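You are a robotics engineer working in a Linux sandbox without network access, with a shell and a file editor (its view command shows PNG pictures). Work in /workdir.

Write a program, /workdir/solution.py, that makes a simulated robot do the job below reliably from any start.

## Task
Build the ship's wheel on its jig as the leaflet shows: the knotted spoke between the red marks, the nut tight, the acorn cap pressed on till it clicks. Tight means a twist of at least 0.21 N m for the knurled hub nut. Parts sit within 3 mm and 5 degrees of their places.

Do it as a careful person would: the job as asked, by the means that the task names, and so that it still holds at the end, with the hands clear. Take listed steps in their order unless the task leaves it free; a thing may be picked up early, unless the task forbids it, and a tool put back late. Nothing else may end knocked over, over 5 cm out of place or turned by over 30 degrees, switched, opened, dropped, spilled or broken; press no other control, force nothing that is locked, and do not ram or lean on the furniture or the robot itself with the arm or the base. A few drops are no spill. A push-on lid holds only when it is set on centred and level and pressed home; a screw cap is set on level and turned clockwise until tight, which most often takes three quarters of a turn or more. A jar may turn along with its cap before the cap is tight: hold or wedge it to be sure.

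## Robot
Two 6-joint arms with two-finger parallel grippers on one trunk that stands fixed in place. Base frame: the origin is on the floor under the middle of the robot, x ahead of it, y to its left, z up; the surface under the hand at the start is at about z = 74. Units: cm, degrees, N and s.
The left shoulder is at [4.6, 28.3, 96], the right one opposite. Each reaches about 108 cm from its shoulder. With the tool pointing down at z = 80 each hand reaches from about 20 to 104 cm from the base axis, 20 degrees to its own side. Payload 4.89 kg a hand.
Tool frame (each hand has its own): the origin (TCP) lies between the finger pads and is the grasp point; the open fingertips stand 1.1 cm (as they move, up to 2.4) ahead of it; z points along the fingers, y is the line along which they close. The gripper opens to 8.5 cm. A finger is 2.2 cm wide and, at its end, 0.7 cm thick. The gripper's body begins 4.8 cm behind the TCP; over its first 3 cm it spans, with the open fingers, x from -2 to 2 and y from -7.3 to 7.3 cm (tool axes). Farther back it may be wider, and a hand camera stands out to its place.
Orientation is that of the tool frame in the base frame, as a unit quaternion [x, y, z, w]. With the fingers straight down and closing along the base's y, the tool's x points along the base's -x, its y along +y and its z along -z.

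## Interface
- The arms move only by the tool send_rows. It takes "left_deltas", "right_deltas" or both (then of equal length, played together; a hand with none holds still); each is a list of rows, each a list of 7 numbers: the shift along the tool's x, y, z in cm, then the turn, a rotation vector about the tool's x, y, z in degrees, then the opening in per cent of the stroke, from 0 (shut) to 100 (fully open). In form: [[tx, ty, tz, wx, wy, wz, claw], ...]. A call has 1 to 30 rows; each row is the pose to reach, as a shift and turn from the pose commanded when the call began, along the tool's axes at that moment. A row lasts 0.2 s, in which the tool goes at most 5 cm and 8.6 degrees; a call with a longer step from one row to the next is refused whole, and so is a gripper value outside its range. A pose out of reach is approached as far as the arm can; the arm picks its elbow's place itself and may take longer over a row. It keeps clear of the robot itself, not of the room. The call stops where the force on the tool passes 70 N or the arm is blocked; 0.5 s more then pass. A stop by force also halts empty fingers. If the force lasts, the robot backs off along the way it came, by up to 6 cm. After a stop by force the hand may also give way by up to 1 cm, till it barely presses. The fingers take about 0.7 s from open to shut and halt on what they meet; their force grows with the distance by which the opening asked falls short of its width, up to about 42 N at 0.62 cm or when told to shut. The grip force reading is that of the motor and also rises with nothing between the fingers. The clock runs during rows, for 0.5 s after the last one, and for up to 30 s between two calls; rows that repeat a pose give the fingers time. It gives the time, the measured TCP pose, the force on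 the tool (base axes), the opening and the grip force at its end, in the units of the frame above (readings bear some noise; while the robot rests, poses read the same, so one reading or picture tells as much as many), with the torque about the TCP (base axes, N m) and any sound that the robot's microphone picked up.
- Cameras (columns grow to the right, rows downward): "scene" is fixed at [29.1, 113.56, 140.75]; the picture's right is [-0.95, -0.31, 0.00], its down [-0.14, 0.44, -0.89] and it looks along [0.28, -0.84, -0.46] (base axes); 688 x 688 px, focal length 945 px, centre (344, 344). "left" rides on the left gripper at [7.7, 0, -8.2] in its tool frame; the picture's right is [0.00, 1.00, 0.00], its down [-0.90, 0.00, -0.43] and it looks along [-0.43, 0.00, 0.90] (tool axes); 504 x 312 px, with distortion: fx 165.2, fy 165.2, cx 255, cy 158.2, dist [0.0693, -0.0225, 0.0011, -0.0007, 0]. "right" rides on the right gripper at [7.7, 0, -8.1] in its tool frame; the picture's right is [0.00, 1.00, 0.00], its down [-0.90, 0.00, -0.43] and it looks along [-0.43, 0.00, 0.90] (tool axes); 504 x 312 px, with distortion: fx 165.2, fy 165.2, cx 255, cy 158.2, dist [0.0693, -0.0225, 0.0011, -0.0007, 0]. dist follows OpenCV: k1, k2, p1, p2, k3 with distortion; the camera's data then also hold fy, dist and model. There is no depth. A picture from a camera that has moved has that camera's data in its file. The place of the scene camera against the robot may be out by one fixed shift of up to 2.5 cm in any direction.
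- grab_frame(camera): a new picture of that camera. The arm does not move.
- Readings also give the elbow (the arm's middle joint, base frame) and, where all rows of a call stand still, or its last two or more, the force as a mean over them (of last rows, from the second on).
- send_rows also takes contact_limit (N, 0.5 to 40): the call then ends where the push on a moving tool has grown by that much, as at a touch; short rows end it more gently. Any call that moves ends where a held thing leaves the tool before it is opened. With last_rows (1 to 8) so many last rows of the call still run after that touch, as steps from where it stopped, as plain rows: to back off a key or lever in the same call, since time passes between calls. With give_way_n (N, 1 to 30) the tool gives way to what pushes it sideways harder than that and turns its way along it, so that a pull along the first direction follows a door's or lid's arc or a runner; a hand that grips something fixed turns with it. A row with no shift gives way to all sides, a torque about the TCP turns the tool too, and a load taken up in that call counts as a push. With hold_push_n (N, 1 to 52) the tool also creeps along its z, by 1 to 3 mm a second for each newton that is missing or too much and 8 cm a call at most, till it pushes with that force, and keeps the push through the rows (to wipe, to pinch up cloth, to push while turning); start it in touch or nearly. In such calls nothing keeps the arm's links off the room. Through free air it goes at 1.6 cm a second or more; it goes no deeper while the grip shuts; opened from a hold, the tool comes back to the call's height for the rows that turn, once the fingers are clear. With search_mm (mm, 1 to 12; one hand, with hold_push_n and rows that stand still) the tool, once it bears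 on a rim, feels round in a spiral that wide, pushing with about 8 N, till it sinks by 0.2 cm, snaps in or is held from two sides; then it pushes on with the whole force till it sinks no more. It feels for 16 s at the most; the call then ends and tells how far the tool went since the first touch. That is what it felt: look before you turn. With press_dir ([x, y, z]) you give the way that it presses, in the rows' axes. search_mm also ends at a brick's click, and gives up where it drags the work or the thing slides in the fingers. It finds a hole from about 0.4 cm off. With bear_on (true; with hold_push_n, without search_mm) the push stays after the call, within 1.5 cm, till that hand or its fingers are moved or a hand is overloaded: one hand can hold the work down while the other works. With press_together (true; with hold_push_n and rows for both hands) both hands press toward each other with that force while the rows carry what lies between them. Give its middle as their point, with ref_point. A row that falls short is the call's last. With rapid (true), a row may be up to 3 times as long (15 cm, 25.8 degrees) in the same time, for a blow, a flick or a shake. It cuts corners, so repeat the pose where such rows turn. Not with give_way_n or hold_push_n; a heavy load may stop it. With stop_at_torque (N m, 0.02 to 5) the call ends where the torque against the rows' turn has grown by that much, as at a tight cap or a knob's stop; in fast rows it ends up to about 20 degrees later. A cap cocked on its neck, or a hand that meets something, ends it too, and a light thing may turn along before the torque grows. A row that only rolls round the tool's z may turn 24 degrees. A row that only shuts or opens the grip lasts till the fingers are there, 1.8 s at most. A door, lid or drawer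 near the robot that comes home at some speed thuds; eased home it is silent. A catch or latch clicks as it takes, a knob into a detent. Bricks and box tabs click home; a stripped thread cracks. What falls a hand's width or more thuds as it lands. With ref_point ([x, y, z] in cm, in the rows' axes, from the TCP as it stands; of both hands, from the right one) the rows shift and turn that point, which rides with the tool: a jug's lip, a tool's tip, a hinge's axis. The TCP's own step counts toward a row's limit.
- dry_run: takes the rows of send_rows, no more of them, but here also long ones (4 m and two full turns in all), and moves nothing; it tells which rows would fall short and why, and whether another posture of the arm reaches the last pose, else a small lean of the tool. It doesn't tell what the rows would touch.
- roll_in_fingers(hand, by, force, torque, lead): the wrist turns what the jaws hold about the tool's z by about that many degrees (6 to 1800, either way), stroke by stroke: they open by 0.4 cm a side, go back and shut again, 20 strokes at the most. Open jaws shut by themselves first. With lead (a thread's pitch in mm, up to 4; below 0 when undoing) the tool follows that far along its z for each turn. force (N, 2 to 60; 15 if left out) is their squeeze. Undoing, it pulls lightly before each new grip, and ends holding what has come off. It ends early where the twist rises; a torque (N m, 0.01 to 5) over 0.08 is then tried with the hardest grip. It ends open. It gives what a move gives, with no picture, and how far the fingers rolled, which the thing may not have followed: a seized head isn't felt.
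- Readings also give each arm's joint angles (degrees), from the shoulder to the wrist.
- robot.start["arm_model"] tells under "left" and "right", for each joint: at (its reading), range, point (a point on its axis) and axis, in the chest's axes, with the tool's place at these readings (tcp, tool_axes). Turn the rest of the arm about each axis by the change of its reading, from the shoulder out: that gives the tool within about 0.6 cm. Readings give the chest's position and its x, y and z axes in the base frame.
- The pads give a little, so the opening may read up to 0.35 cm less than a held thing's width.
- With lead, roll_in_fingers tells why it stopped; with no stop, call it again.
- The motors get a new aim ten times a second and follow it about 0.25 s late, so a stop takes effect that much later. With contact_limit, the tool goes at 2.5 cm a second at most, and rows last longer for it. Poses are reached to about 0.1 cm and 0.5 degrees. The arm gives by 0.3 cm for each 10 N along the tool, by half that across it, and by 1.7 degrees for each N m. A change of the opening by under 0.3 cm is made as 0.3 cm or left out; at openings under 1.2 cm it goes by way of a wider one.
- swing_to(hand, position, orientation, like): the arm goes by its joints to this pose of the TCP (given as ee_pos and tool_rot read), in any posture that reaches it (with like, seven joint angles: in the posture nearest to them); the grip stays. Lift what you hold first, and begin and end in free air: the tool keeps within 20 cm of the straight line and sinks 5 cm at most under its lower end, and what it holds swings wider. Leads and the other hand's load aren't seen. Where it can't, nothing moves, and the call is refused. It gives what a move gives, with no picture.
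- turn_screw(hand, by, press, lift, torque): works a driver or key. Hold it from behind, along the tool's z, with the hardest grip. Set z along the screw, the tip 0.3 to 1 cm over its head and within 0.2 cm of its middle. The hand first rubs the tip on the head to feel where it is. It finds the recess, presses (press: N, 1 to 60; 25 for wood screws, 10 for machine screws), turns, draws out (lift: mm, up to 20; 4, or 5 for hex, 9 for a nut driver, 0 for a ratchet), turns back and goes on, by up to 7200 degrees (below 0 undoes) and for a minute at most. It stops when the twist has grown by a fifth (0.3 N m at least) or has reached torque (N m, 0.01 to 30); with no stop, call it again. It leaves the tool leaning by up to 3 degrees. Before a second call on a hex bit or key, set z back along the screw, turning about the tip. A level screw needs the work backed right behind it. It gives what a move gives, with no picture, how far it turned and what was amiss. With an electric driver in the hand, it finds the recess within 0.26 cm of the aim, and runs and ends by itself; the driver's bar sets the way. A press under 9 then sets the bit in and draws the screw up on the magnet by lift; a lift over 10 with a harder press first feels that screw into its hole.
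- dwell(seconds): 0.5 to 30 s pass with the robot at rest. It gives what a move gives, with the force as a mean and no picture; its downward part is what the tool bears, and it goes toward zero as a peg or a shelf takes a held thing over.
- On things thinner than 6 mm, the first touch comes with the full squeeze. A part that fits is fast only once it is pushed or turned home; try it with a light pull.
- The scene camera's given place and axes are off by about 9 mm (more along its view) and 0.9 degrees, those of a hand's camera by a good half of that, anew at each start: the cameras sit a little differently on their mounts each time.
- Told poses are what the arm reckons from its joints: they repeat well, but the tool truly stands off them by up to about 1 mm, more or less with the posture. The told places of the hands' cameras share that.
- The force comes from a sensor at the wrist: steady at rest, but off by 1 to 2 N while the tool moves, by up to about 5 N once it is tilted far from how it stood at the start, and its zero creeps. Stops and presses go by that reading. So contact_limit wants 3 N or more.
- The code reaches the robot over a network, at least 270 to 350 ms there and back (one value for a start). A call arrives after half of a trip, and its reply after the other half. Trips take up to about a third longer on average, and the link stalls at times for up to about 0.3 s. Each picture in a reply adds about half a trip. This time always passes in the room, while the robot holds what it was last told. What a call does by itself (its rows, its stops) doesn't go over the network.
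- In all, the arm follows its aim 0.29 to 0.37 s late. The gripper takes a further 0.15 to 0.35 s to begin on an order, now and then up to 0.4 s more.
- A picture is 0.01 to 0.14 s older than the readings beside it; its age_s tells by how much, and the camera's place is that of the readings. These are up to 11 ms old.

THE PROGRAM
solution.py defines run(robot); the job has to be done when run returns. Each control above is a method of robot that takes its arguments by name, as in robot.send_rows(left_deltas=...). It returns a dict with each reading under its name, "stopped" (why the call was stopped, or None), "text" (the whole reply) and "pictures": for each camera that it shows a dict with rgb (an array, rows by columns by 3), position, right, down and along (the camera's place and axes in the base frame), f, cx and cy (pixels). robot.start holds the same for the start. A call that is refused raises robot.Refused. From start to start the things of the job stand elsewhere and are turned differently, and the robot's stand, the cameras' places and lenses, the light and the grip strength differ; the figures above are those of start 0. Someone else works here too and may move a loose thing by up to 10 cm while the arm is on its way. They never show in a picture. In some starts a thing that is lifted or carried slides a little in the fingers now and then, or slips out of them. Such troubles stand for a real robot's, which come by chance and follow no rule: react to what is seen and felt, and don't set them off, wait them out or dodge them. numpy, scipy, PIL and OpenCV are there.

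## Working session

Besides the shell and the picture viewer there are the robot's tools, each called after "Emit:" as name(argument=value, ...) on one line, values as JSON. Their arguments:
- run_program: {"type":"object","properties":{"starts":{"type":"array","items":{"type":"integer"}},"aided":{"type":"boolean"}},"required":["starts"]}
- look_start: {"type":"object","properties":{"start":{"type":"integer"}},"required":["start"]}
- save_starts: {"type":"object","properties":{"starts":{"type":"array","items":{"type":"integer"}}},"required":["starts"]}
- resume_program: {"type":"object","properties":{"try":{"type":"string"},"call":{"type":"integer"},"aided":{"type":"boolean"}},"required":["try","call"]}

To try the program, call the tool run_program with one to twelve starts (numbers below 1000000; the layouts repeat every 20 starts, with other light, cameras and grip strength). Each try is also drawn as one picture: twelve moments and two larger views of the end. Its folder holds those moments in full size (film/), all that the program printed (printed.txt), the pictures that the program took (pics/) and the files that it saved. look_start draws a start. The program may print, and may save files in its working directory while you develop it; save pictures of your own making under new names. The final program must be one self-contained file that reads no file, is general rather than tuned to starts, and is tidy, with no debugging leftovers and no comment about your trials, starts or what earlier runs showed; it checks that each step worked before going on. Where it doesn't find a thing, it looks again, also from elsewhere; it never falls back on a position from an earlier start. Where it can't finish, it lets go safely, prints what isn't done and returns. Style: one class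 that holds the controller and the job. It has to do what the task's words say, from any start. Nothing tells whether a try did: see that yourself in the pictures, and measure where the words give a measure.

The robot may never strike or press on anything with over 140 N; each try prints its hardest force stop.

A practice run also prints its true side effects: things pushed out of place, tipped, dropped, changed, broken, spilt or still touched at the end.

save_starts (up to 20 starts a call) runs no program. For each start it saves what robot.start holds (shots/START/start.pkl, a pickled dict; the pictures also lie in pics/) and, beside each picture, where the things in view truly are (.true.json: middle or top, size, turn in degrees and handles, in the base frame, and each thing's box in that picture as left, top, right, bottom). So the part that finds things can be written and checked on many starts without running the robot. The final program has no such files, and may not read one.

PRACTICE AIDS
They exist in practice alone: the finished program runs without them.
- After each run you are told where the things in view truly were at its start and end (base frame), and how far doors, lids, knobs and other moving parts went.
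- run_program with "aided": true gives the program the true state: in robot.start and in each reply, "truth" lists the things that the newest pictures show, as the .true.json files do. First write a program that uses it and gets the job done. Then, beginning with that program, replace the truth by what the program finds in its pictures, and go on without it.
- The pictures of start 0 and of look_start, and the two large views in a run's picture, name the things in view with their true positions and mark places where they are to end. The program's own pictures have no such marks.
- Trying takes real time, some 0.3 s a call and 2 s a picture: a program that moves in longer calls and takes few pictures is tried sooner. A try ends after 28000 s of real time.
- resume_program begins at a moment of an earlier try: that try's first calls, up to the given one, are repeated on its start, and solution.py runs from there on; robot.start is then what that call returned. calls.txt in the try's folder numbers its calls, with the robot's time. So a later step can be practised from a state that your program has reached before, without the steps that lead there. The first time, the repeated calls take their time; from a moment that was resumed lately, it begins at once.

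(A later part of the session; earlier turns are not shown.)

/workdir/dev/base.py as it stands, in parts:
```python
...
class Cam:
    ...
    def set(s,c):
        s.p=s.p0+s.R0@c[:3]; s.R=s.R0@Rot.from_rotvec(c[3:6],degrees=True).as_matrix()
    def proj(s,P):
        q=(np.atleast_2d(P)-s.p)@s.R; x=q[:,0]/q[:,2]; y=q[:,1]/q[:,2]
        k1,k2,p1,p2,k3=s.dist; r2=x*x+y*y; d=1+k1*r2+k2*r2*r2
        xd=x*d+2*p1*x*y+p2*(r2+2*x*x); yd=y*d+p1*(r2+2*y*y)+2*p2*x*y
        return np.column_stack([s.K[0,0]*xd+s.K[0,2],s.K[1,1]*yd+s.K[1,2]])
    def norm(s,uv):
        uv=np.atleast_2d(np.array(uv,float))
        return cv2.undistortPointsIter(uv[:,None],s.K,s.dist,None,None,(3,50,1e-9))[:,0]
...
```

View /workdir/tmp/a.png

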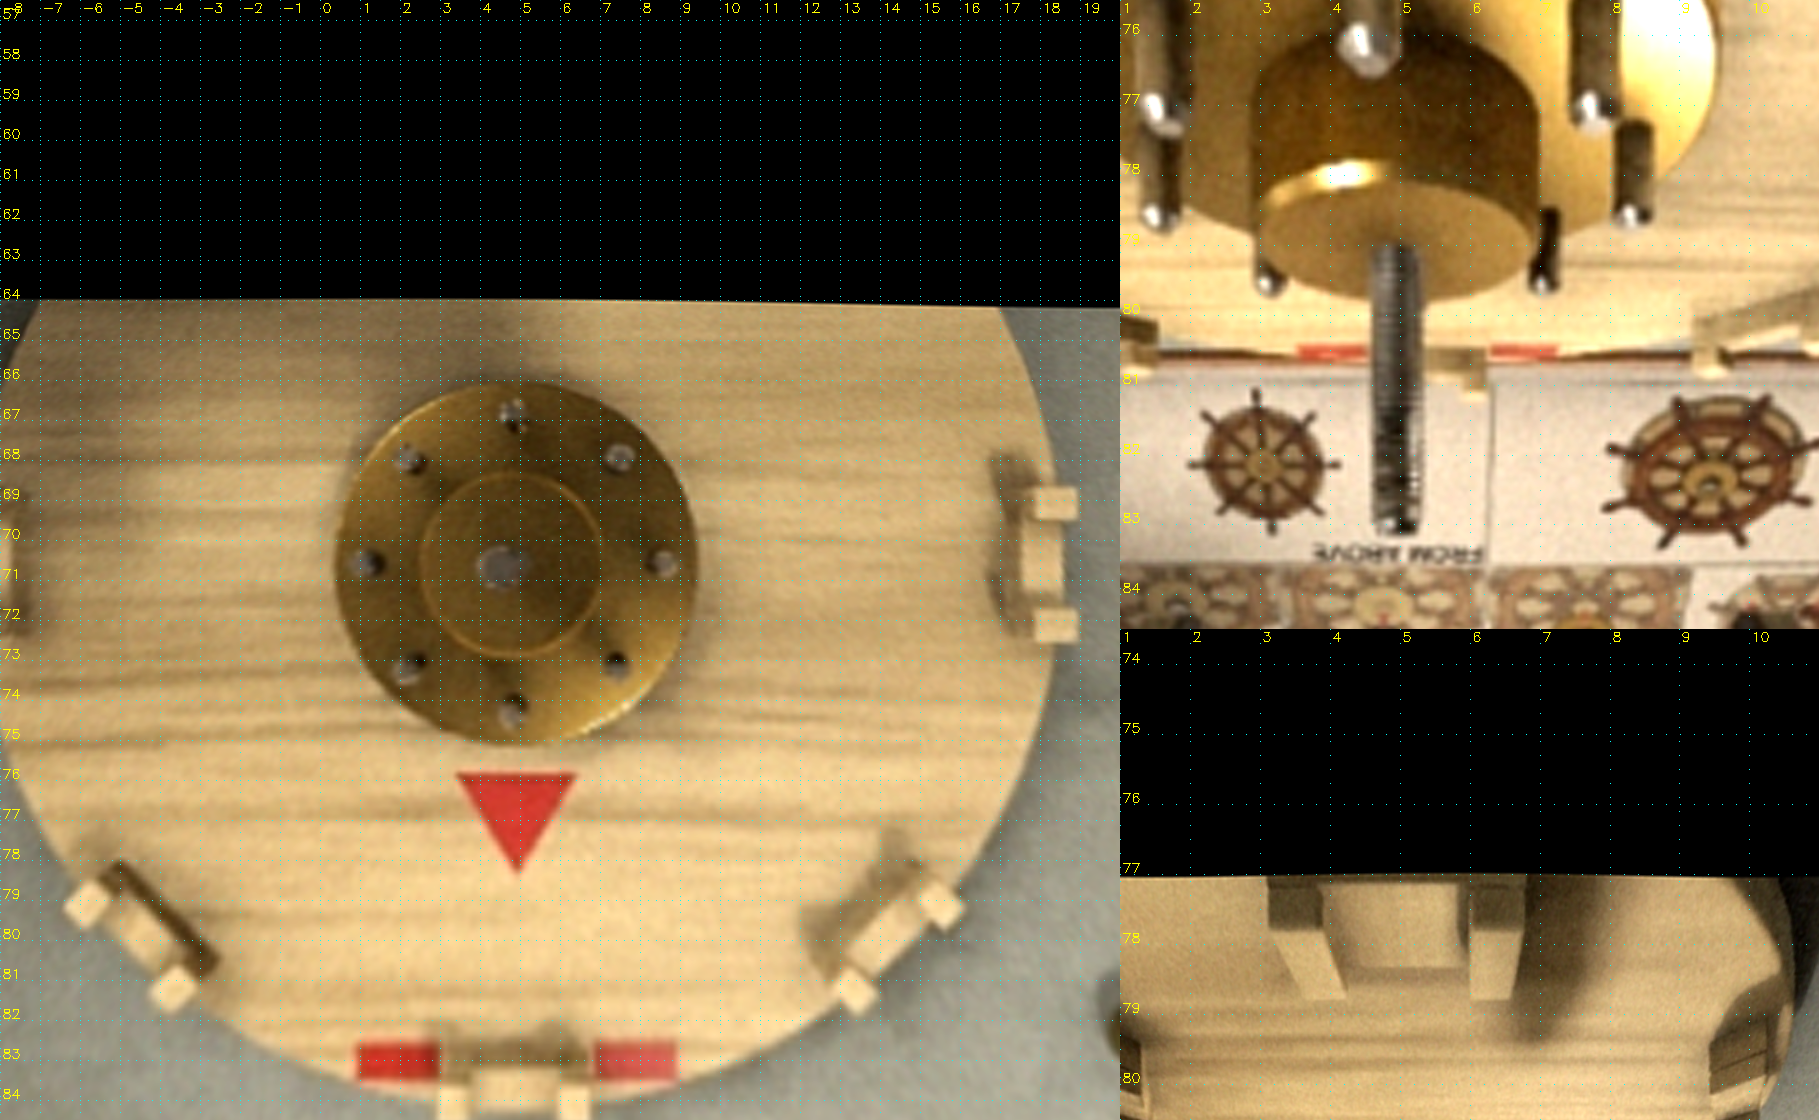

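View /workdir/tmp/b.png

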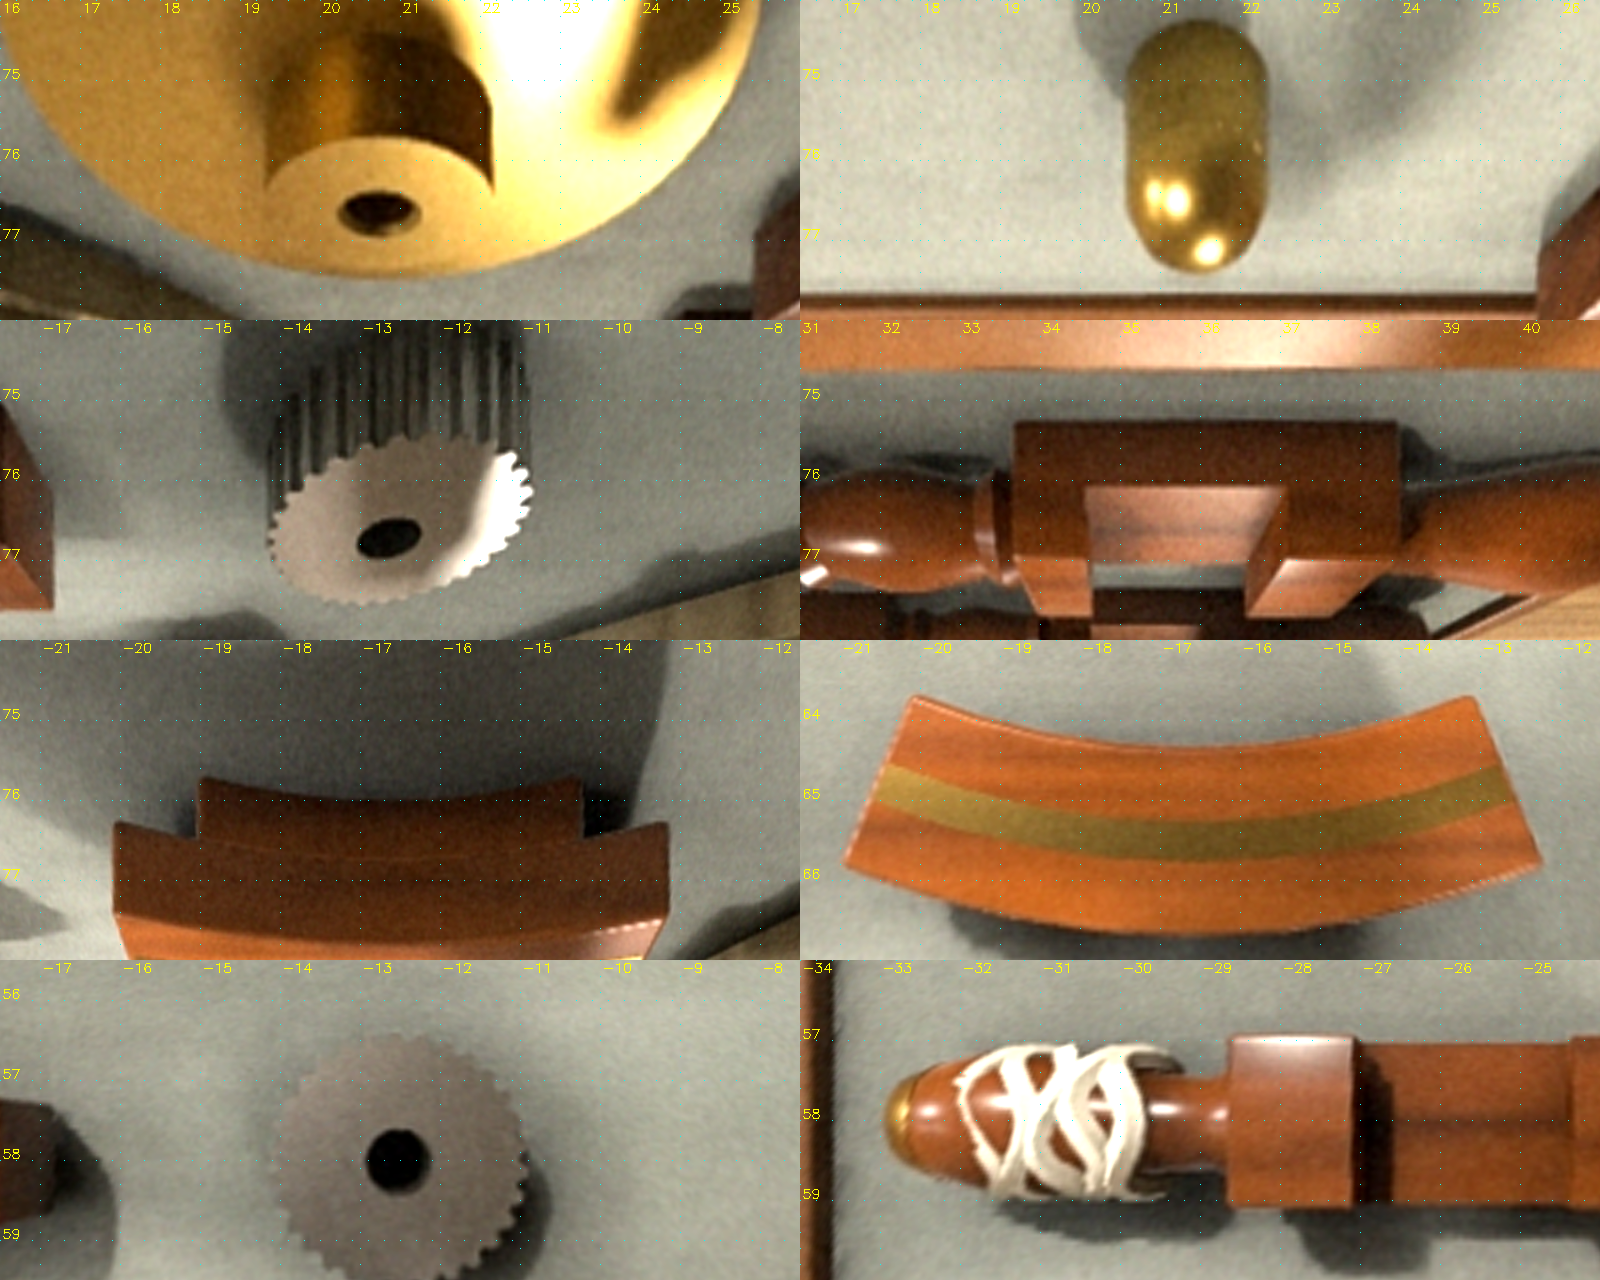

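```bash
cd /workdir; cat > dev/geo.py <<'E'
"""parametric geometry for measuring"""
import sys; sys.path.insert(0,'/workdir/dev')
from base import *
from types import SimpleNamespace as NS
def Rz(a): return Rot.from_euler('z',a,degrees=True).as_matrix()
def line(a,b,n,m=0.12):
    a=np.array(a,float); b=np.array(b,float); t=np.linspace(m,1-m,n)[:,None] if n>1 else np.array([[.5]])
    return np.hstack([a+(b-a)*t,np.tile((b-a)/np.linalg.norm(b-a),(n,1))])
def poly(P,n):
    return np.vstack([line(P[i],P[(i+1)%len(P)],n[i] if hasattr(n,'__len__') else n) for i in range(len(P))])
def arc(c,r,n,a0=0,a1=360):
    a=np.radians(a0+(a1-a0)*(np.arange(n)+.5)/n)
    return np.column_stack([c[0]+r*np.cos(a),c[1]+r*np.sin(a),np.full(n,c[2]),-np.sin(a),np.cos(a),0*a])
def boxe(lo,hi,n=(2,2,1),bottom=True):
    x0,y0,z0=lo; x1,y1,z1=hi; o=[]
    for z in ([z0,z1] if bottom else [z1]): o.append(poly([(x0,y0,z),(x1,y0,z),(x1,y1,z),(x0,y1,z)],[n[0],n[1]]*2))
    for x in(x0,x1):
        for y in(y0,y1): o.append(line((x,y,z0),(x,y,z1),n[2],0.25))
    return np.vstack(o)
NP=14
def box(lo,hi,s=0.03):
    A=np.vstack([np.eye(3),-np.eye(3)]); b=np.r_[np.array(hi)-s,-np.array(lo)-s]
    P=np.c_[A,b]; return np.vstack([P]+[P[:1]]*(NP-6))
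def cyl(c,r,z0,z1,s=0.03):
    a=np.arange(12)*np.pi/6; A=np.c_[np.cos(a),np.sin(a),0*a]
    return np.vstack([np.c_[A,A[:,:2]@np.array(c[:2])+r*0.966-s],[[0,0,1,z1-s],[0,0,-1,-z0-s]]])
def tfE(E,R,p): return np.hstack([E[:,:3]@R.T+p,E[:,3:6]@R.T])
def tfS(S,R,p):
    S=np.array(S); A=S[...,:3]@R.T; return np.concatenate([A,(S[...,3]+A@p)[...,None]],-1)
def hidden(P,eye,S):
    d=eye-P; num=S[None,:,:,3]-np.einsum('nk,mjk->nmj',P,S[:,:,:3]); den=np.einsum('nk,mjk->nmj',d,S[:,:,:3])
    den[np.abs(den)<1e-9]=1e-9; t=num/den
    t0=np.where(den<0,t,0).max(2); t1=np.where(den>0,t,1).min(2)
    return (t0<t1).any(1)
def sil(o,ax,prof,eye):
    """prof rows: s,r,slope"""
    prof=np.array(prof,float); ax=np.array(ax,float); e=eye-o; es=e@ax; u=e-es*ax; d=np.linalg.norm(u); u/=d; v=np.cross(ax,u)
    s,r,k=prof.T; c=np.clip((r+k*(es-s))/d,-1,1); sn=np.sqrt(1-c*c); out=[]
    for sg in(1,-1):
        w=c[:,None]*u+sg*sn[:,None]*v; t=ax+k[:,None]*w
        out.append(np.hstack([o+s[:,None]*ax+r[:,None]*w,t/np.linalg.norm(t,axis=1)[:,None]]))
    return np.vstack(out)
def fingers(last,h):
    w=last[h+'_grip_width']/2; R=Rot.from_quat(last[h+'_tool_rot']).as_matrix(); p=np.array(last[h+'_ee_pos'])
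    tip=2.5-1.3*(w/4.25)**2
    S=[box((-1.35,w-0.2,-3),(1.35,w+1.6,tip+0.2)),box((-1.35,-w-1.6,-3),(1.35,-w+0.2,tip+0.2)),box((-2.3,-8,-12),(2.3,8,tip-3.7))]
    return tfS(S,R,p)
def feat(rgb):
    a=rgb.astype(np.float32); return np.dstack([a.mean(2),1.6*(a[...,0]-a[...,1]),1.0*(a[...,1]-a[...,2])])
def measure(c,E,sig):
    uv=c.proj(E[:,:3]); t=c.proj(E[:,:3]+0.01*E[:,3:6])-uv; t/=np.linalg.norm(t,axis=1)[:,None]; n=np.c_[-t[:,1],t[:,0]]
    L=int(np.ceil(2.2*sig+1.5))*2; s=np.arange(-L,L+1)*0.5
    pr=0
    for k in(-1,0,1):
        q=(uv[:,None]+s[None,:,None]*n[:,None]+k*t[:,None]).astype(np.float32)
        pr=pr+cv2.remap(c.F,q[...,0],q[...,1],cv2.INTER_CUBIC,borderMode=cv2.BORDER_REPLICATE)/3
    g=np.linalg.norm(pr[:,3:]+pr[:,2:-1]-pr[:,1:-2]-pr[:,:-3],axis=2)/2; s=(s[3:]+s[:-3])/2
    pk=(g[:,1:-1]>=g[:,2:])&(g[:,1:-1]>g[:,:-2])
    sc=np.sqrt(g[:,1:-1])*pk*np.exp(-s[1:-1]**2/(2*sig*sig)); j=sc.argmax(1)+1; i=np.arange(len(E))
    a,b,d=g[i,j-1],g[i,j],g[i,j+1]; off=s[j]+0.5*np.clip(0.5*(a-d)/np.minimum(a-2*b+d,-1e-6),-.5,.5)
    w=np.clip((b-5)/15,0,1)*(sc.max(1)>0)
    return uv+off[:,None]*n,n,w
def inview(c,P):
    q=(P-c.p)@c.R; uv=c.proj(P)
    return (q[:,2]>1)&((q[:,0]**2+q[:,1]**2)<2.6*q[:,2]**2)&(uv[:,0]>4)&(uv[:,0]<499)&(uv[:,1]>4)&(uv[:,1]<307)
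def jig(g,eye):
    zt=g['zt']; E=[arc((0,0,zt),g['Rd'],160),arc((0,0,zt+g['hf']),g['Rf'],48),arc((0,0,zt),g['Rf0'],48),arc((0,0,zt+g['hb']),g['Rb'],24)]
    S=[cyl((0,0),g['Rd'],zt-1.3,zt),cyl((0,0),g['Rf'],zt,zt+g['hf']),cyl((0,0),g['Rb'],zt,zt+g['hb']),cyl((0,0),0.4,zt,zt+g['hs'])]
    E.append(poly([(g['t0'],-g['tw'],zt),(g['t1'],0,zt),(g['t0'],g['tw'],zt)],8))
    for s in(1,-1): E.append(poly([(g['m0'],s*g['my0'],zt),(g['m1'],s*g['my0'],zt),(g['m1'],s*g['my1'],zt),(g['m0'],s*g['my1'],zt)],[2,5,2,5]))
    E.append(sil(np.zeros(3),(0,0,1),[(zt+z,g['rs'],0) for z in np.linspace(3,6.2,10)],eye))
    E.append(sil(np.zeros(3),(0,0,1),[(zt+z,g['Rb1'],0) for z in np.linspace(1.1,2.1,3)],eye))
    for k in range(8):
        R=Rz(45*k); z=np.zeros(3)
        B=[((g['c0'],-g['cw'],zt),(g['c1'],g['cw'],zt+g['ch'])),((g['c0'],g['ci'],zt+g['ch']),(g['c1'],g['cw'],zt+g['ce'])),((g['c0'],-g['cw'],zt+g['ch']),(g['c1'],-g['ci'],zt+g['ce']))]
        E.append(tfE(np.vstack([boxe(*B[0],(2,5,1))]+[boxe(*b,(2,1,1),False) for b in B[1:]]),R,z))
        S+=list(tfS([box(*b) for b in B]+[cyl((g['rp'],0),g['pr'],zt,zt+2.2)],R,z))
        E.append(sil(R@[g['rp'],0,0],(0,0,1),[(zt+z,g['pr'],0) for z in(1.1,1.4,1.7)],eye))
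    return np.vstack(E),np.array(S)
def fit(cams,g,free,models,sigs=(3,2,1.5,1,1,0.8),prior={}):
    """models: list of (func,posefunc,cam indices)"""
    def build(g,c,f,pf):
        R,p=pf(g); E,S=f(g,R.T@(c.p-p)); return tfE(E,R,p),tfS(S,R,p)
    def setc(g):
        for c in cams:
            c.set(np.array([g[c.h[0]+str(i)] for i in range(6)])); c.K[0,2]=c.pic['cx']+g['du']; c.K[1,2]=c.pic['cy']+g['dv']; c.K[0,0]=c.K[1,1]=c.pic['f']+g['df']
    for sig in sigs:
        setc(g); obs=[]
        for f,pf,ids in models:
            for i in ids:
                c=cams[i]; E,S=build(g,c,f,pf); ok=inview(c,E[:,:3])
                ok[ok]=~hidden(E[ok,:3],c.p,np.vstack([S,c.fing]))
                if ok.sum(): obs.append((c,f,pf,ok)+measure(c,E[ok],sig))
        def res(g):
            setc(g); return np.concatenate([((c.proj(build(g,c,f,pf)[0][ok,:3])-q)*n).sum(1) for c,f,pf,ok,q,n,w in obs])
        r=res(g); W=np.concatenate([o[-1] for o in obs])
        J=np.column_stack([(res({**g,k:g[k]+1e-3})-r)/1e-3 for k in free]); x=np.zeros(len(free))
        for it in range(10):
            e=r+J@x; w=W/(1+(e/(0.35*sig))**2); H=J.T@(J*w[:,None])+0.3*np.eye(len(free)); x=np.linalg.solve(H,-J.T@(w*r))
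        for k,d in zip(free,x): g[k]+=d
        print(sig,len(r),'med',np.median(np.abs(e[W>0.5])).round(3))
    sd=0.3*np.sqrt(np.diag(np.linalg.inv(H)))
    print(', '.join('%s=%.3f(%.0f)'%(k,g[k],s*1000) for k,s in zip(free,sd))); setc(g)
    return obs,build
def draw(obs,build,g,c,crop=None,sc=4):
    im=cv2.resize(np.clip(c.rgb*1.3,0,255).astype(np.uint8),None,fx=sc,fy=sc,interpolation=cv2.INTER_CUBIC)
    allu=[]
    for cc,f,pf,ok,q,n,w in obs:
        if cc is not c: continue
        uv=c.proj(build(g,c,f,pf)[0][ok,:3]); allu.append(uv); e=np.abs(((uv-q)*n).sum(1))
        for a,ww,ee in zip(uv,w,e): cv2.circle(im,tuple(((a+.5)*sc-.5).round().astype(int).tolist()),1,(0,255,0) if ee<0.5 and ww>.3 else (0,100,255),-1)
    return im
def load(fn):
    out=[]
    for l in pickle.load(open(fn,'rb')):
        c=Cam(l['pic']); c.h=l['h']; c.tag=l['tag']; c.F=feat(c.rgb)
        c.fing=fingers(l['last'] if 'last' in l else {l['h']+'_ee_pos':l['pos'],l['h']+'_tool_rot':l['rot'],l['h']+'_grip_width':l['width']},l['h']); out.append(c)
    return out
E
cat > dev/m4.py <<'E'
from geo import *
C=load('runs/003_start0/log.pkl')
g=dict(du=0,dv=0,df=0,jx=70.5,jy=4.95,ja=0,zt=76.5,Rd=13.45,hf=0.75,Rf=4.4,Rf0=4.45,hb=2.5,Rb=1.95,Rb1=2.0,hs=6.6,t0=5.3,t1=7.9,tw=1.5,m0=12,m1=12.95,my0=2,my1=4,rs=0.36,c0=11.9,c1=12.9,cw=1.8,ci=1.08,ch=0.75,ce=1.4,rp=3.3,pr=0.25)
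for h,v in (('l',[-0.2,-0.095,-0.453,-0.32,-0.275,-0.07]),('r',[-0.365,-0.076,0.708,-0.246,-0.27,-0.053])):
    for i in range(6): g[h+str(i)]=v[i]
ids=[i for i,c in enumerate(C) if c.tag.startswith('jig')]
free=[k for k in g if k not in('hs',)]
obs,build=fit(C,g,free,[(jig,lambda g:(Rz(g['ja']),np.array([g['jx'],g['jy'],0])),ids)])
pickle.dump(g,open('tmp/g.pkl','wb'))
cv2.imwrite('tmp/a.png',np.vstack([draw(obs,build,g,C[i])[:850,400:1650] for i in(10,19)])[:,:,::-1])
E
time python3 dev/m4.py
```

```text
3 14290 med 0.372
2 14394 med 0.316
1.5 14409 med 0.301
1 14419 med 0.293
1 14411 med 0.293
0.8 14412 med 0.289
du=-0.318(28), dv=-0.577(50), df=-0.471(56), jx=70.545(1), jy=4.891(1), ja=-0.039(9), zt=76.575(3), Rd=13.557(4), hf=0.718(4), Rf=4.381(2), Rf0=4.459(2), hb=2.415(5), Rb=2.071(2), Rb1=2.048(4), t0=5.225(4), t1=7.815(10), tw=1.551(6), m0=11.923(4), m1=12.945(5), my0=1.928(7), my1=4.015(6), rs=0.394(2), c0=12.135(3), c1=13.115(4), cw=1.788(1), ci=1.059(2), ch=0.769(3), ce=1.344(3), rp=3.415(2), pr=0.277(1), l0=-0.239(4), l1=-0.100(4), l2=-0.482(6), l3=-0.233(17), l4=-0.336(9), l5=-0.042(8), r0=-0.375(4), r1=-0.130(4), r2=0.713(6), r3=-0.191(16), r4=-0.263(9), r5=-0.132(9)
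real	0m44.211s
user	0m44.575s
sys	0m0.483s
```

View /workdir/tmp/a.png

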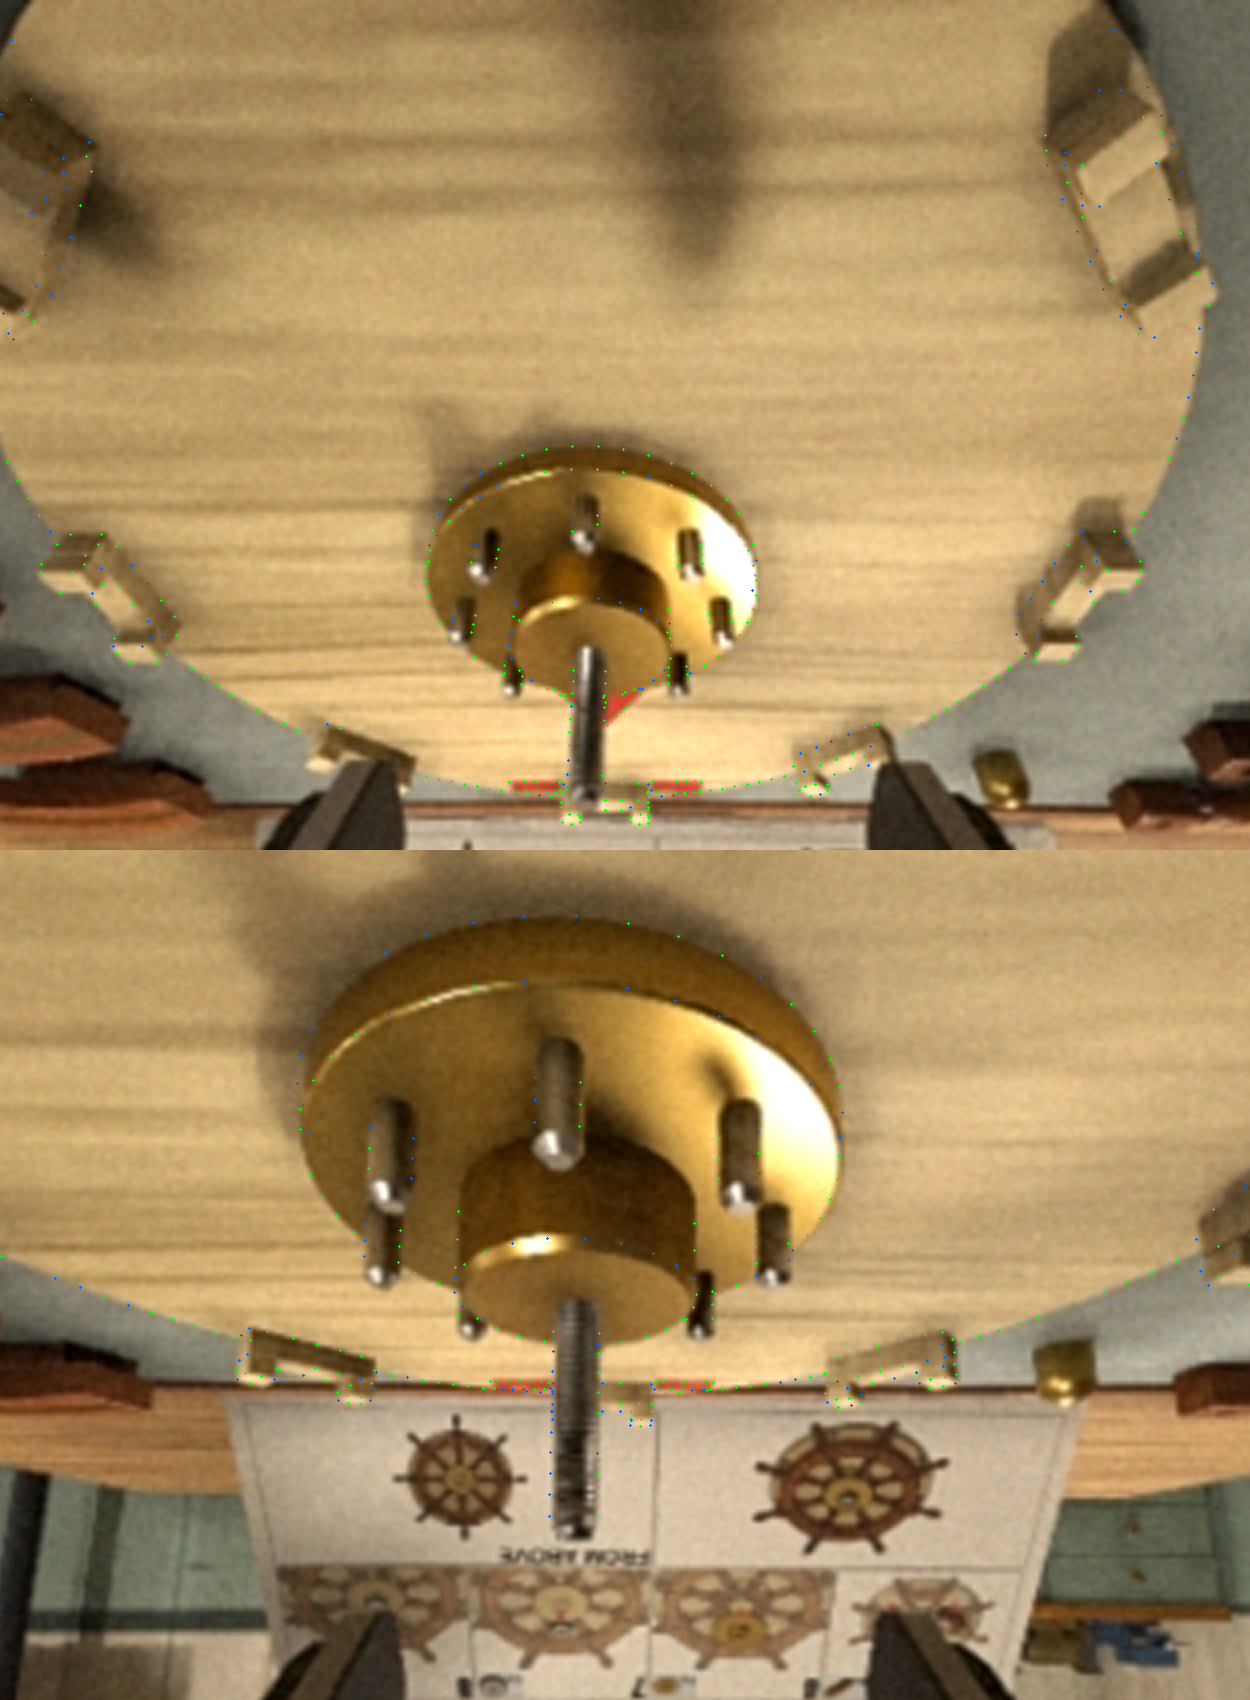

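```bash
cd /workdir; cat >> dev/geo.py <<'E'
def fit2(cams,g,free,models,sigs=(3,2,1.5,1,1,0.8),sp=0.07,sr=0.08,verbose=False):
    def build(g,c,f,pf):
        R,p=pf(g); E,S=f(g,R.T@(c.p-p)); return tfE(E,R,p),tfS(S,R,p)
    def setc(g,c,d=0):
        c.set(np.array([g[c.h[0]+str(i)] for i in range(6)])+c.off+d); c.K[0,2]=c.pic['cx']+g['du']; c.K[1,2]=c.pic['cy']+g['dv']; c.K[0,0]=c.K[1,1]=c.pic['f']+g['df']
    used=sorted({i for m in models for i in m[2]})
    for c in cams:
        if not hasattr(c,'off'): c.off=np.zeros(6)
    camk=[k for k in free if k in('du','dv','df') or (k[0] in 'lr' and k[1:].isdigit())]
    for sig in sigs:
        obs=[]; Js=[]; rs=[]
        for f,pf,ids in models:
            for i in ids:
                c=cams[i]; setc(g,c); E,S=build(g,c,f,pf); ok=inview(c,E[:,:3])
                ok[ok]=~hidden(E[ok,:3],c.p,np.vstack([S,c.fing]))
                if not ok.sum(): continue
                q,n,w=measure(c,E[ok],sig); obs.append((c,f,pf,ok,q,n,w)); P=E[ok,:3]
                rr=lambda P:((c.proj(P)-q)*n).sum(1)
                r=rr(P); J=np.zeros((len(r),len(free)+6*len(used)))
                for a,k in enumerate(free):
                    g2={**g,k:g[k]+1e-3}
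                    if k in camk: setc(g2,c); J[:,a]=(rr(P)-r)/1e-3; setc(g,c)
                    else: J[:,a]=(rr(build(g2,c,f,pf)[0][ok,:3])-r)/1e-3
                for a in range(6):
                    setc(g,c,np.eye(6)[a]*1e-3); J[:,len(free)+6*used.index(i)+a]=(rr(P)-r)/1e-3
                setc(g,c); Js.append(J); rs.append(r)
        J=np.vstack(Js); r=np.concatenate(rs); W=np.concatenate([o[-1] for o in obs]); x=np.zeros(J.shape[1])
        pri=np.r_[np.full(len(free),0.3),np.tile([1/sp**2]*3+[1/sr**2]*3,len(used))*0.5]; x0=np.r_[np.zeros(len(free)),np.concatenate([cams[i].off for i in used])]
        for it in range(10):
            e=r+J@x; w=W/(1+(e/(0.3*sig))**2); H=J.T@(J*w[:,None])+np.diag(pri); x=np.linalg.solve(H,-J.T@(w*r)-pri*x0)
        for k,d in zip(free,x): g[k]+=d
        for a,i in enumerate(used): cams[i].off=cams[i].off+x[len(free)+6*a:][:6]
    print(sig,len(r),'med',np.median(np.abs(e[W>0.5])).round(3))
    sd=0.5*np.sqrt(np.diag(np.linalg.inv(H)))
    print(', '.join('%s=%.3f(%.0f)'%(k,g[k],s*1000) for k,s in zip(free,sd)))
    for i in used:
        setc(g,cams[i])
        if verbose: print(i,cams[i].h,(cams[i].R0@cams[i].off[:3]).round(2),(cams[i].R0@cams[i].off[3:]).round(2))
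    return obs,build
E
cat > dev/m4.py <<'E'
from geo import *
C=load('runs/003_start0/log.pkl')
g=pickle.load(open('tmp/g.pkl','rb'))
ids=[i for i,c in enumerate(C) if c.tag.startswith('jig')]
free=[k for k in g if k not in('hs',)]
obs,build=fit2(C,g,free,[(jig,lambda g:(Rz(g['ja']),np.array([g['jx'],g['jy'],0])),ids)],sigs=(2,1.5,1,1,.8),verbose=True)
pickle.dump(g,open('tmp/g2.pkl','wb'))
E
time python3 dev/m4.py
```

```text
0.8 14265 med 0.161
du=-0.395(48), dv=-0.459(105), df=-0.226(147), jx=70.542(11), jy=4.907(11), ja=-0.070(39), zt=76.554(31), Rd=13.552(51), hf=0.717(7), Rf=4.386(17), Rf0=4.405(17), hb=2.421(13), Rb=2.065(8), Rb1=2.047(10), t0=5.218(20), t1=7.794(33), tw=1.550(10), m0=11.912(45), m1=12.931(49), my0=1.917(12), my1=4.007(17), rs=0.395(3), c0=12.120(46), c1=13.097(50), cw=1.785(7), ci=1.055(5), ch=0.779(5), ce=1.357(7), rp=3.404(13), pr=0.284(2), l0=-0.217(16), l1=-0.107(22), l2=-0.479(66), l3=-0.272(35), l4=-0.392(29), l5=-0.039(32), r0=-0.368(16), r1=-0.127(21), r2=0.722(63), r3=-0.192(34), r4=-0.301(27), r5=-0.096(36)
4 left [ 0.   -0.02  0.01] [-0.01 -0.01 -0.  ]
5 left [-0.02 -0.01 -0.01] [0.02 0.   0.02]
6 left [-0.02 -0.02  0.01] [0.01 0.02 0.01]
7 left [-0.03 -0.05  0.01] [ 0.01 -0.01 -0.01]
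8 left [-0.03 -0.04  0.01] [-0.01  0.01 -0.  ]
9 left [-0.03 -0.03  0.01] [0.01 0.01 0.  ]
10 left [ 0.03 -0.01  0.  ] [-0.01  0.01 -0.  ]
11 left [ 0.   -0.    0.02] [ 0.    0.01 -0.03]
12 left [ 0.03 -0.02 -0.01] [0.01 0.03 0.01]
13 left [-0.01 -0.04  0.  ] [-0.01  0.01  0.01]
14 left [-0.01 -0.04  0.02] [-0.01  0.02  0.02]
15 left [ 0.01 -0.04 -0.01] [-0.   -0.01 -0.01]
16 left [-0.04 -0.01  0.02] [ 0.01 -0.01  0.  ]
17 left [-0.02 -0.01  0.01] [0.04 0.02 0.02]
18 left [ 0.03 -0.04 -0.03] [ 0.02 -0.02 -0.01]
19 left [ 0.01 -0.02 -0.01] [ 0.   -0.02 -0.05]
23 right [0.01 0.02 0.02] [ 0.03 -0.01  0.01]
24 right [0.01 0.01 0.01] [ 0.05 -0.    0.01]
25 right [ 0.05  0.04 -0.  ] [ 0.02 -0.03  0.01]
26 right [ 0.    0.04 -0.01] [ 0.08 -0.04 -0.  ]
27 right [ 0.04  0.04 -0.  ] [ 0.06 -0.03  0.01]
28 right [0.01 0.   0.01] [ 0.04  0.03 -0.01]
29 right [-0.    0.04 -0.02] [0.02 0.   0.01]
30 right [-0.02  0.01 -0.  ] [ 0.04 -0.   -0.02]
31 right [-0.02  0.04 -0.02] [ 0.05 -0.01  0.  ]
32 right [0.   0.03 0.  ] [ 0.04 -0.    0.01]
33 right [ 0.    0.05 -0.02] [0.05 0.02 0.01]
34 right [-0.    0.02  0.01] [ 0.07  0.03 -0.01]
35 right [-0.01  0.01 -0.  ] [ 0.01 -0.01 -0.  ]
36 right [ 0.04  0.02 -0.02] [ 0.03 -0.01  0.01]
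real	0m29.629s
user	0m30.850s
sys	0m0.435s
```

```bash
cd /workdir; cat > dev/m5.py <<'E'
from geo import *
C=load('runs/003_start0/log.pkl')+load('runs/002_start0/log.pkl')
g=pickle.load(open('tmp/g2.pkl','rb')); g.update(du=-0.5,dv=-0.5,df=0,zt=76.6,Rd=13.5,zf=75.2)
for k in 'hf Rf Rf0 hb Rb Rb1 t0 t1 tw m0 m1 my0 my1 c0 c1 cw ci ch ce rp'.split(): g[k]*=0.997
# spoke frame: x radial as on the wheel, z=0 underside
g.update(s0=2.3,s1=4.6,sw=0.77,sz0=0.05,sz1=1.75,hr=0.33,b0=8.4,b1=13.25,n0=9.3,n1=11.85,bw=1.0,bh=1.8,nh=0.9,az=0.9,tip=17.5)
SP=[5.4,6.0,6.4,6.8,7.2,7.6,13.7,14.2,14.8,15.4,16,16.5,17]; SR=[.5,.66,.76,.8,.74,.6,.55,.6,.72,.82,.85,.8,.6]
for i,r in enumerate(SR): g['q%d'%i]=r
def spoke(g,eye):
    B=[((g['s0'],-g['sw'],g['sz0']),(g['s1'],g['sw'],g['sz1']))]
    b0,b1,n0,n1,w,h,nh=[g[k] for k in 'b0 b1 n0 n1 bw bh nh'.split()]
    E=[boxe(*B[0],(4,3,2)),arc((3.4,0,g['sz1']),g['hr'],12)]
    pr=[(b0,0),(b1,0),(b1,h),(n1,h),(n1,nh),(n0,nh),(n0,h),(b0,h)]
    for s in(1,-1): E.append(poly([(x,s*w,z) for x,z in pr],[8,3,3,2,5,2,2,3]))
    for x,z in pr: E.append(line((x,-w,z),(x,w,z),4))
    B+=[((b0,-w,0),(b1,w,nh)),((b0,-w,0),(n0,w,h)),((n1,-w,0),(b1,w,h))]
    r=np.array([g['q%d'%i] for i in range(len(SP))]); k=np.r_[np.gradient(r[:6],SP[:6]),np.gradient(r[6:],SP[6:])]
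    E.append(sil(np.array([0,0,g['az']]),(1,0,0),np.c_[SP,r,k],eye))
    B+=[((4.6,-.4,.5),(8.4,.4,1.3)),((13.2,-.4,.5),(17,.4,1.3))]
    return np.vstack(E),np.array([box(*b) for b in B])
g.update(ri=9.35,ro=11.7,gap=0.03,rh=2.2,lh=0.9,lg=1.07,i0=10.27,i1=10.77)
def rim(g,eye):
    E=[]; ha=np.radians(22.5)
    def end(r,gap): return 22.5-np.degrees(np.arcsin(gap/r))
    def pt(r,a,z): return (r*np.cos(np.radians(a)),r*np.sin(np.radians(a)),z)
    for r in(g['ri'],g['ro']):
        a=end(r,g['gap']); b=end(r,g['lg'])
        E+=[arc((0,0,g['rh']),r,16,-a,a),arc((0,0,0),r,10,-b,b)]
        for s in(1,-1): E+=[arc((0,0,g['lh']),r,2,s*b,s*a),line(pt(r,s*a,g['lh']),pt(r,s*a,g['rh']),3),line(pt(r,s*b,0),pt(r,s*b,g['lh']),2,.25)]
    for r in(g['i0'],g['i1']): E.append(arc((0,0,g['rh']),r,12,-21,21))
    for s in(1,-1):
        for gp,z in((g['gap'],g['rh']),(g['gap'],g['lh']),(g['lg'],0)): E.append(line(pt(g['ri'],s*end(g['ri'],gp),z),pt(g['ro'],s*end(g['ro'],gp),z),5))
    S=[]
    for a in(-17,-9,0,9,17):
        S+=list(tfS([box((g['ri']+.02,-0.9,g['lh'] if abs(a)>10 else 0),(g['ro']-.04,0.9,g['rh']))],Rz(a),np.zeros(3)))
    return np.vstack(E),np.array(S)
g.update(pR=4.4,pe=0.25,kr=1.42,kh=1.5,kb=0.5,ph=0.5,nR=1.62,nH=1.4,nh_=0.4,cR=0.88,cH=1.3,cT=2.2)
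def plate(g,eye):
    return np.vstack([arc((0,0,g['pe']),g['pR'],48),arc((0,0,0),g['pR'],48),arc((0,0,g['kh']),g['kr'],24),arc((0,0,g['kb']),g['kr'],24),arc((0,0,g['kh']),g['ph'],12)]),np.array([cyl((0,0),g['pR'],0,g['pe']),cyl((0,0),g['kr'],0,g['kh'])])
def nut(g,eye):
    return np.vstack([arc((0,0,g['nH']),g['nR'],32),arc((0,0,0),g['nR'],32),arc((0,0,g['nH']),g['nh_'],16)]),np.array([cyl((0,0),g['nR'],0,g['nH'])])
def cap(g,eye):
    c=np.array([0,0,g['cH']]); d=eye-c; D=np.linalg.norm(d); d/=D; u=np.cross(d,[0,0,1]); u/=np.linalg.norm(u); v=np.cross(u,d); a=np.linspace(0.1,np.pi-0.1,14)[:,None]; R=g['cR']
    rr=R*np.sqrt(1-R*R/D/D); sph=np.hstack([c+d*R*R/D+rr*(np.cos(a)*u+np.sin(a)*v),-np.sin(a)*u+np.cos(a)*v])
    return np.vstack([arc((0,0,0),R,24),sph,sil(np.zeros(3),(0,0,1),[(z,R,0) for z in(.3,.6,.9)],eye)]),np.array([cyl((0,0),R,0,g['cH'])])
M=[(jig,lambda g:(Rz(g['ja']),np.array([g['jx'],g['jy'],0])),[i for i,c in enumerate(C) if c.tag.startswith('jig')])]
free=['jx','jy','ja']+[h+str(i) for h in 'lr' for i in range(6)]
def add(name,f,x,y,a,off,maxd=19):
    g[name+'x']=x; g[name+'y']=y; g[name+'a']=a; free.extend([name+'x',name+'y']+([name+'a'] if off else []))
    ids=[i for i,c in enumerate(C) if np.linalg.norm(c.p-[x,y,76])<maxd and c.tag!='leaf' and i!=76 and inview(c,np.array([[x,y,76]]))[0]]
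    M.append((f,lambda g:(Rz(g[name+'a']),np.array([g[name+'x'],g[name+'y'],g['zf']])-Rz(g[name+'a'])@[off,0,0]),ids)); print(name,ids)
add('A',spoke,55.82,35.1,90,9.9,15); add('B',spoke,60.72,34.9,90,9.9,15); add('K',spoke,58,-25.0,-90,9.9,15)
add('D',rim,65.25,-16.7,0,10.15,15); add('E',rim,65.25,-28.6,0,10.15,15); add('F',rim,71.4,-16.7,0,10.15,15)
add('P',plate,58.2,20.6,0,0); add('N',nut,58.0,-12.7,0,0); add('Q',cap,83,21.4,0,0,21)
fit2(C,g,free,M,sigs=(4,3))
free+='zf s0 s1 sw sz0 sz1 hr b0 b1 n0 n1 bw bh nh az ri ro gap rh lh lg i0 i1 pR pe kr kh kb ph nR nH nh_ cR cH'.split()+['q%d'%i for i in range(len(SP))]
obs,build=fit2(C,g,free,M,sigs=(3,2,1.5,1,1,.8))
pickle.dump(g,open('tmp/g3.pkl','wb'))
cv2.imwrite('tmp/a.png',np.vstack([np.hstack([draw(obs,build,g,C[i],sc=3)[:450,300:1200] for i in r]) for r in((20,21),(22,42),(43,65))])[:,:,::-1])
E
time python3 dev/m5.py
```

```text
A [22, 65, 66, 68, 69]
B [22, 64, 65, 68]
K [41, 42, 71, 75]
D [37, 38, 43, 72]
E [39, 41, 44, 71]
F [38, 40, 43, 72]
P [20, 62, 65]
N [37, 41, 42, 71, 73, 74, 75]
Q [21, 63]
3 20995 med 0.207
jx=70.544(9), jy=4.917(9), ja=-0.076(30), l0=-0.211(12), l1=-0.104(11), l2=-0.490(10), l3=-0.318(17), l4=-0.412(22), l5=-0.032(25), r0=-0.373(14), r1=-0.109(12), r2=0.688(11), r3=-0.236(19), r4=-0.314(23), r5=-0.082(28), Ax=55.871(21), Ay=35.136(21), Aa=89.876(53), Bx=60.753(21), By=34.934(21), Ba=89.967(57), Kx=58.011(19), Ky=-24.949(20), Ka=-90.010(52), Dx=65.154(20), Dy=-16.655(21), Da=-0.050(66), Ex=65.139(20), Ey=-28.556(21), Ea=0.041(73), Fx=71.393(21), Fy=-16.651(22), Fa=-0.084(76), Px=58.364(23), Py=20.689(24), Nx=57.991(19), Ny=-12.549(20), Qx=83.052(41), Qy=21.458(38)
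0.8 21006 med 0.168
jx=70.543(9), jy=4.915(10), ja=-0.047(31), l0=-0.223(13), l1=-0.106(11), l2=-0.470(10), l3=-0.292(18), l4=-0.374(23), l5=-0.052(27), r0=-0.378(14), r1=-0.121(13), r2=0.719(12), r3=-0.205(21), r4=-0.291(24), r5=-0.107(30), Ax=55.822(21), Ay=35.174(22), Aa=89.970(57), Bx=60.697(23), By=34.969(23), Ba=89.967(61), Kx=58.002(20), Ky=-25.004(22), Ka=-90.109(60), Dx=65.017(72), Dy=-16.625(22), Da=0.000(75), Ex=65.017(72), Ey=-28.575(24), Ea=-0.026(81), Fx=71.211(71), Fy=-16.623(23), Fa=0.009(90), Px=58.554(24), Py=20.598(28), Nx=58.014(20), Ny=-12.537(23), Qx=82.980(44), Qy=21.449(39), zf=75.272(19), s0=2.305(8), s1=4.567(9), sw=0.774(4), sz0=-0.023(12), sz1=1.725(9), hr=0.323(3), b0=8.392(10), b1=13.240(17), n0=9.302(11), n1=11.828(14), bw=0.991(3), bh=1.708(10), nh=0.832(10), az=0.865(9), ri=9.434(68), ro=11.788(70), gap=0.105(26), rh=2.081(8), lh=0.876(11), lg=1.103(27), i0=10.385(69), i1=10.896(70), pR=4.243(9), pe=0.006(8), kr=1.477(9), kh=1.125(9), kb=0.032(22), ph=0.527(9), nR=1.645(5), nH=1.126(13), nh_=0.413(4), cR=0.880(9), cH=1.195(28), q0=0.650(9), q1=0.698(8), q2=0.776(7), q3=0.775(8), q4=0.694(7), q5=0.615(9), q6=0.541(10), q7=0.570(10), q8=0.661(11), q9=0.771(11), q10=0.833(10), q11=0.813(11), q12=0.675(11)
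real	2m14.700s
user	2m20.794s
sys	0m1.875s
```

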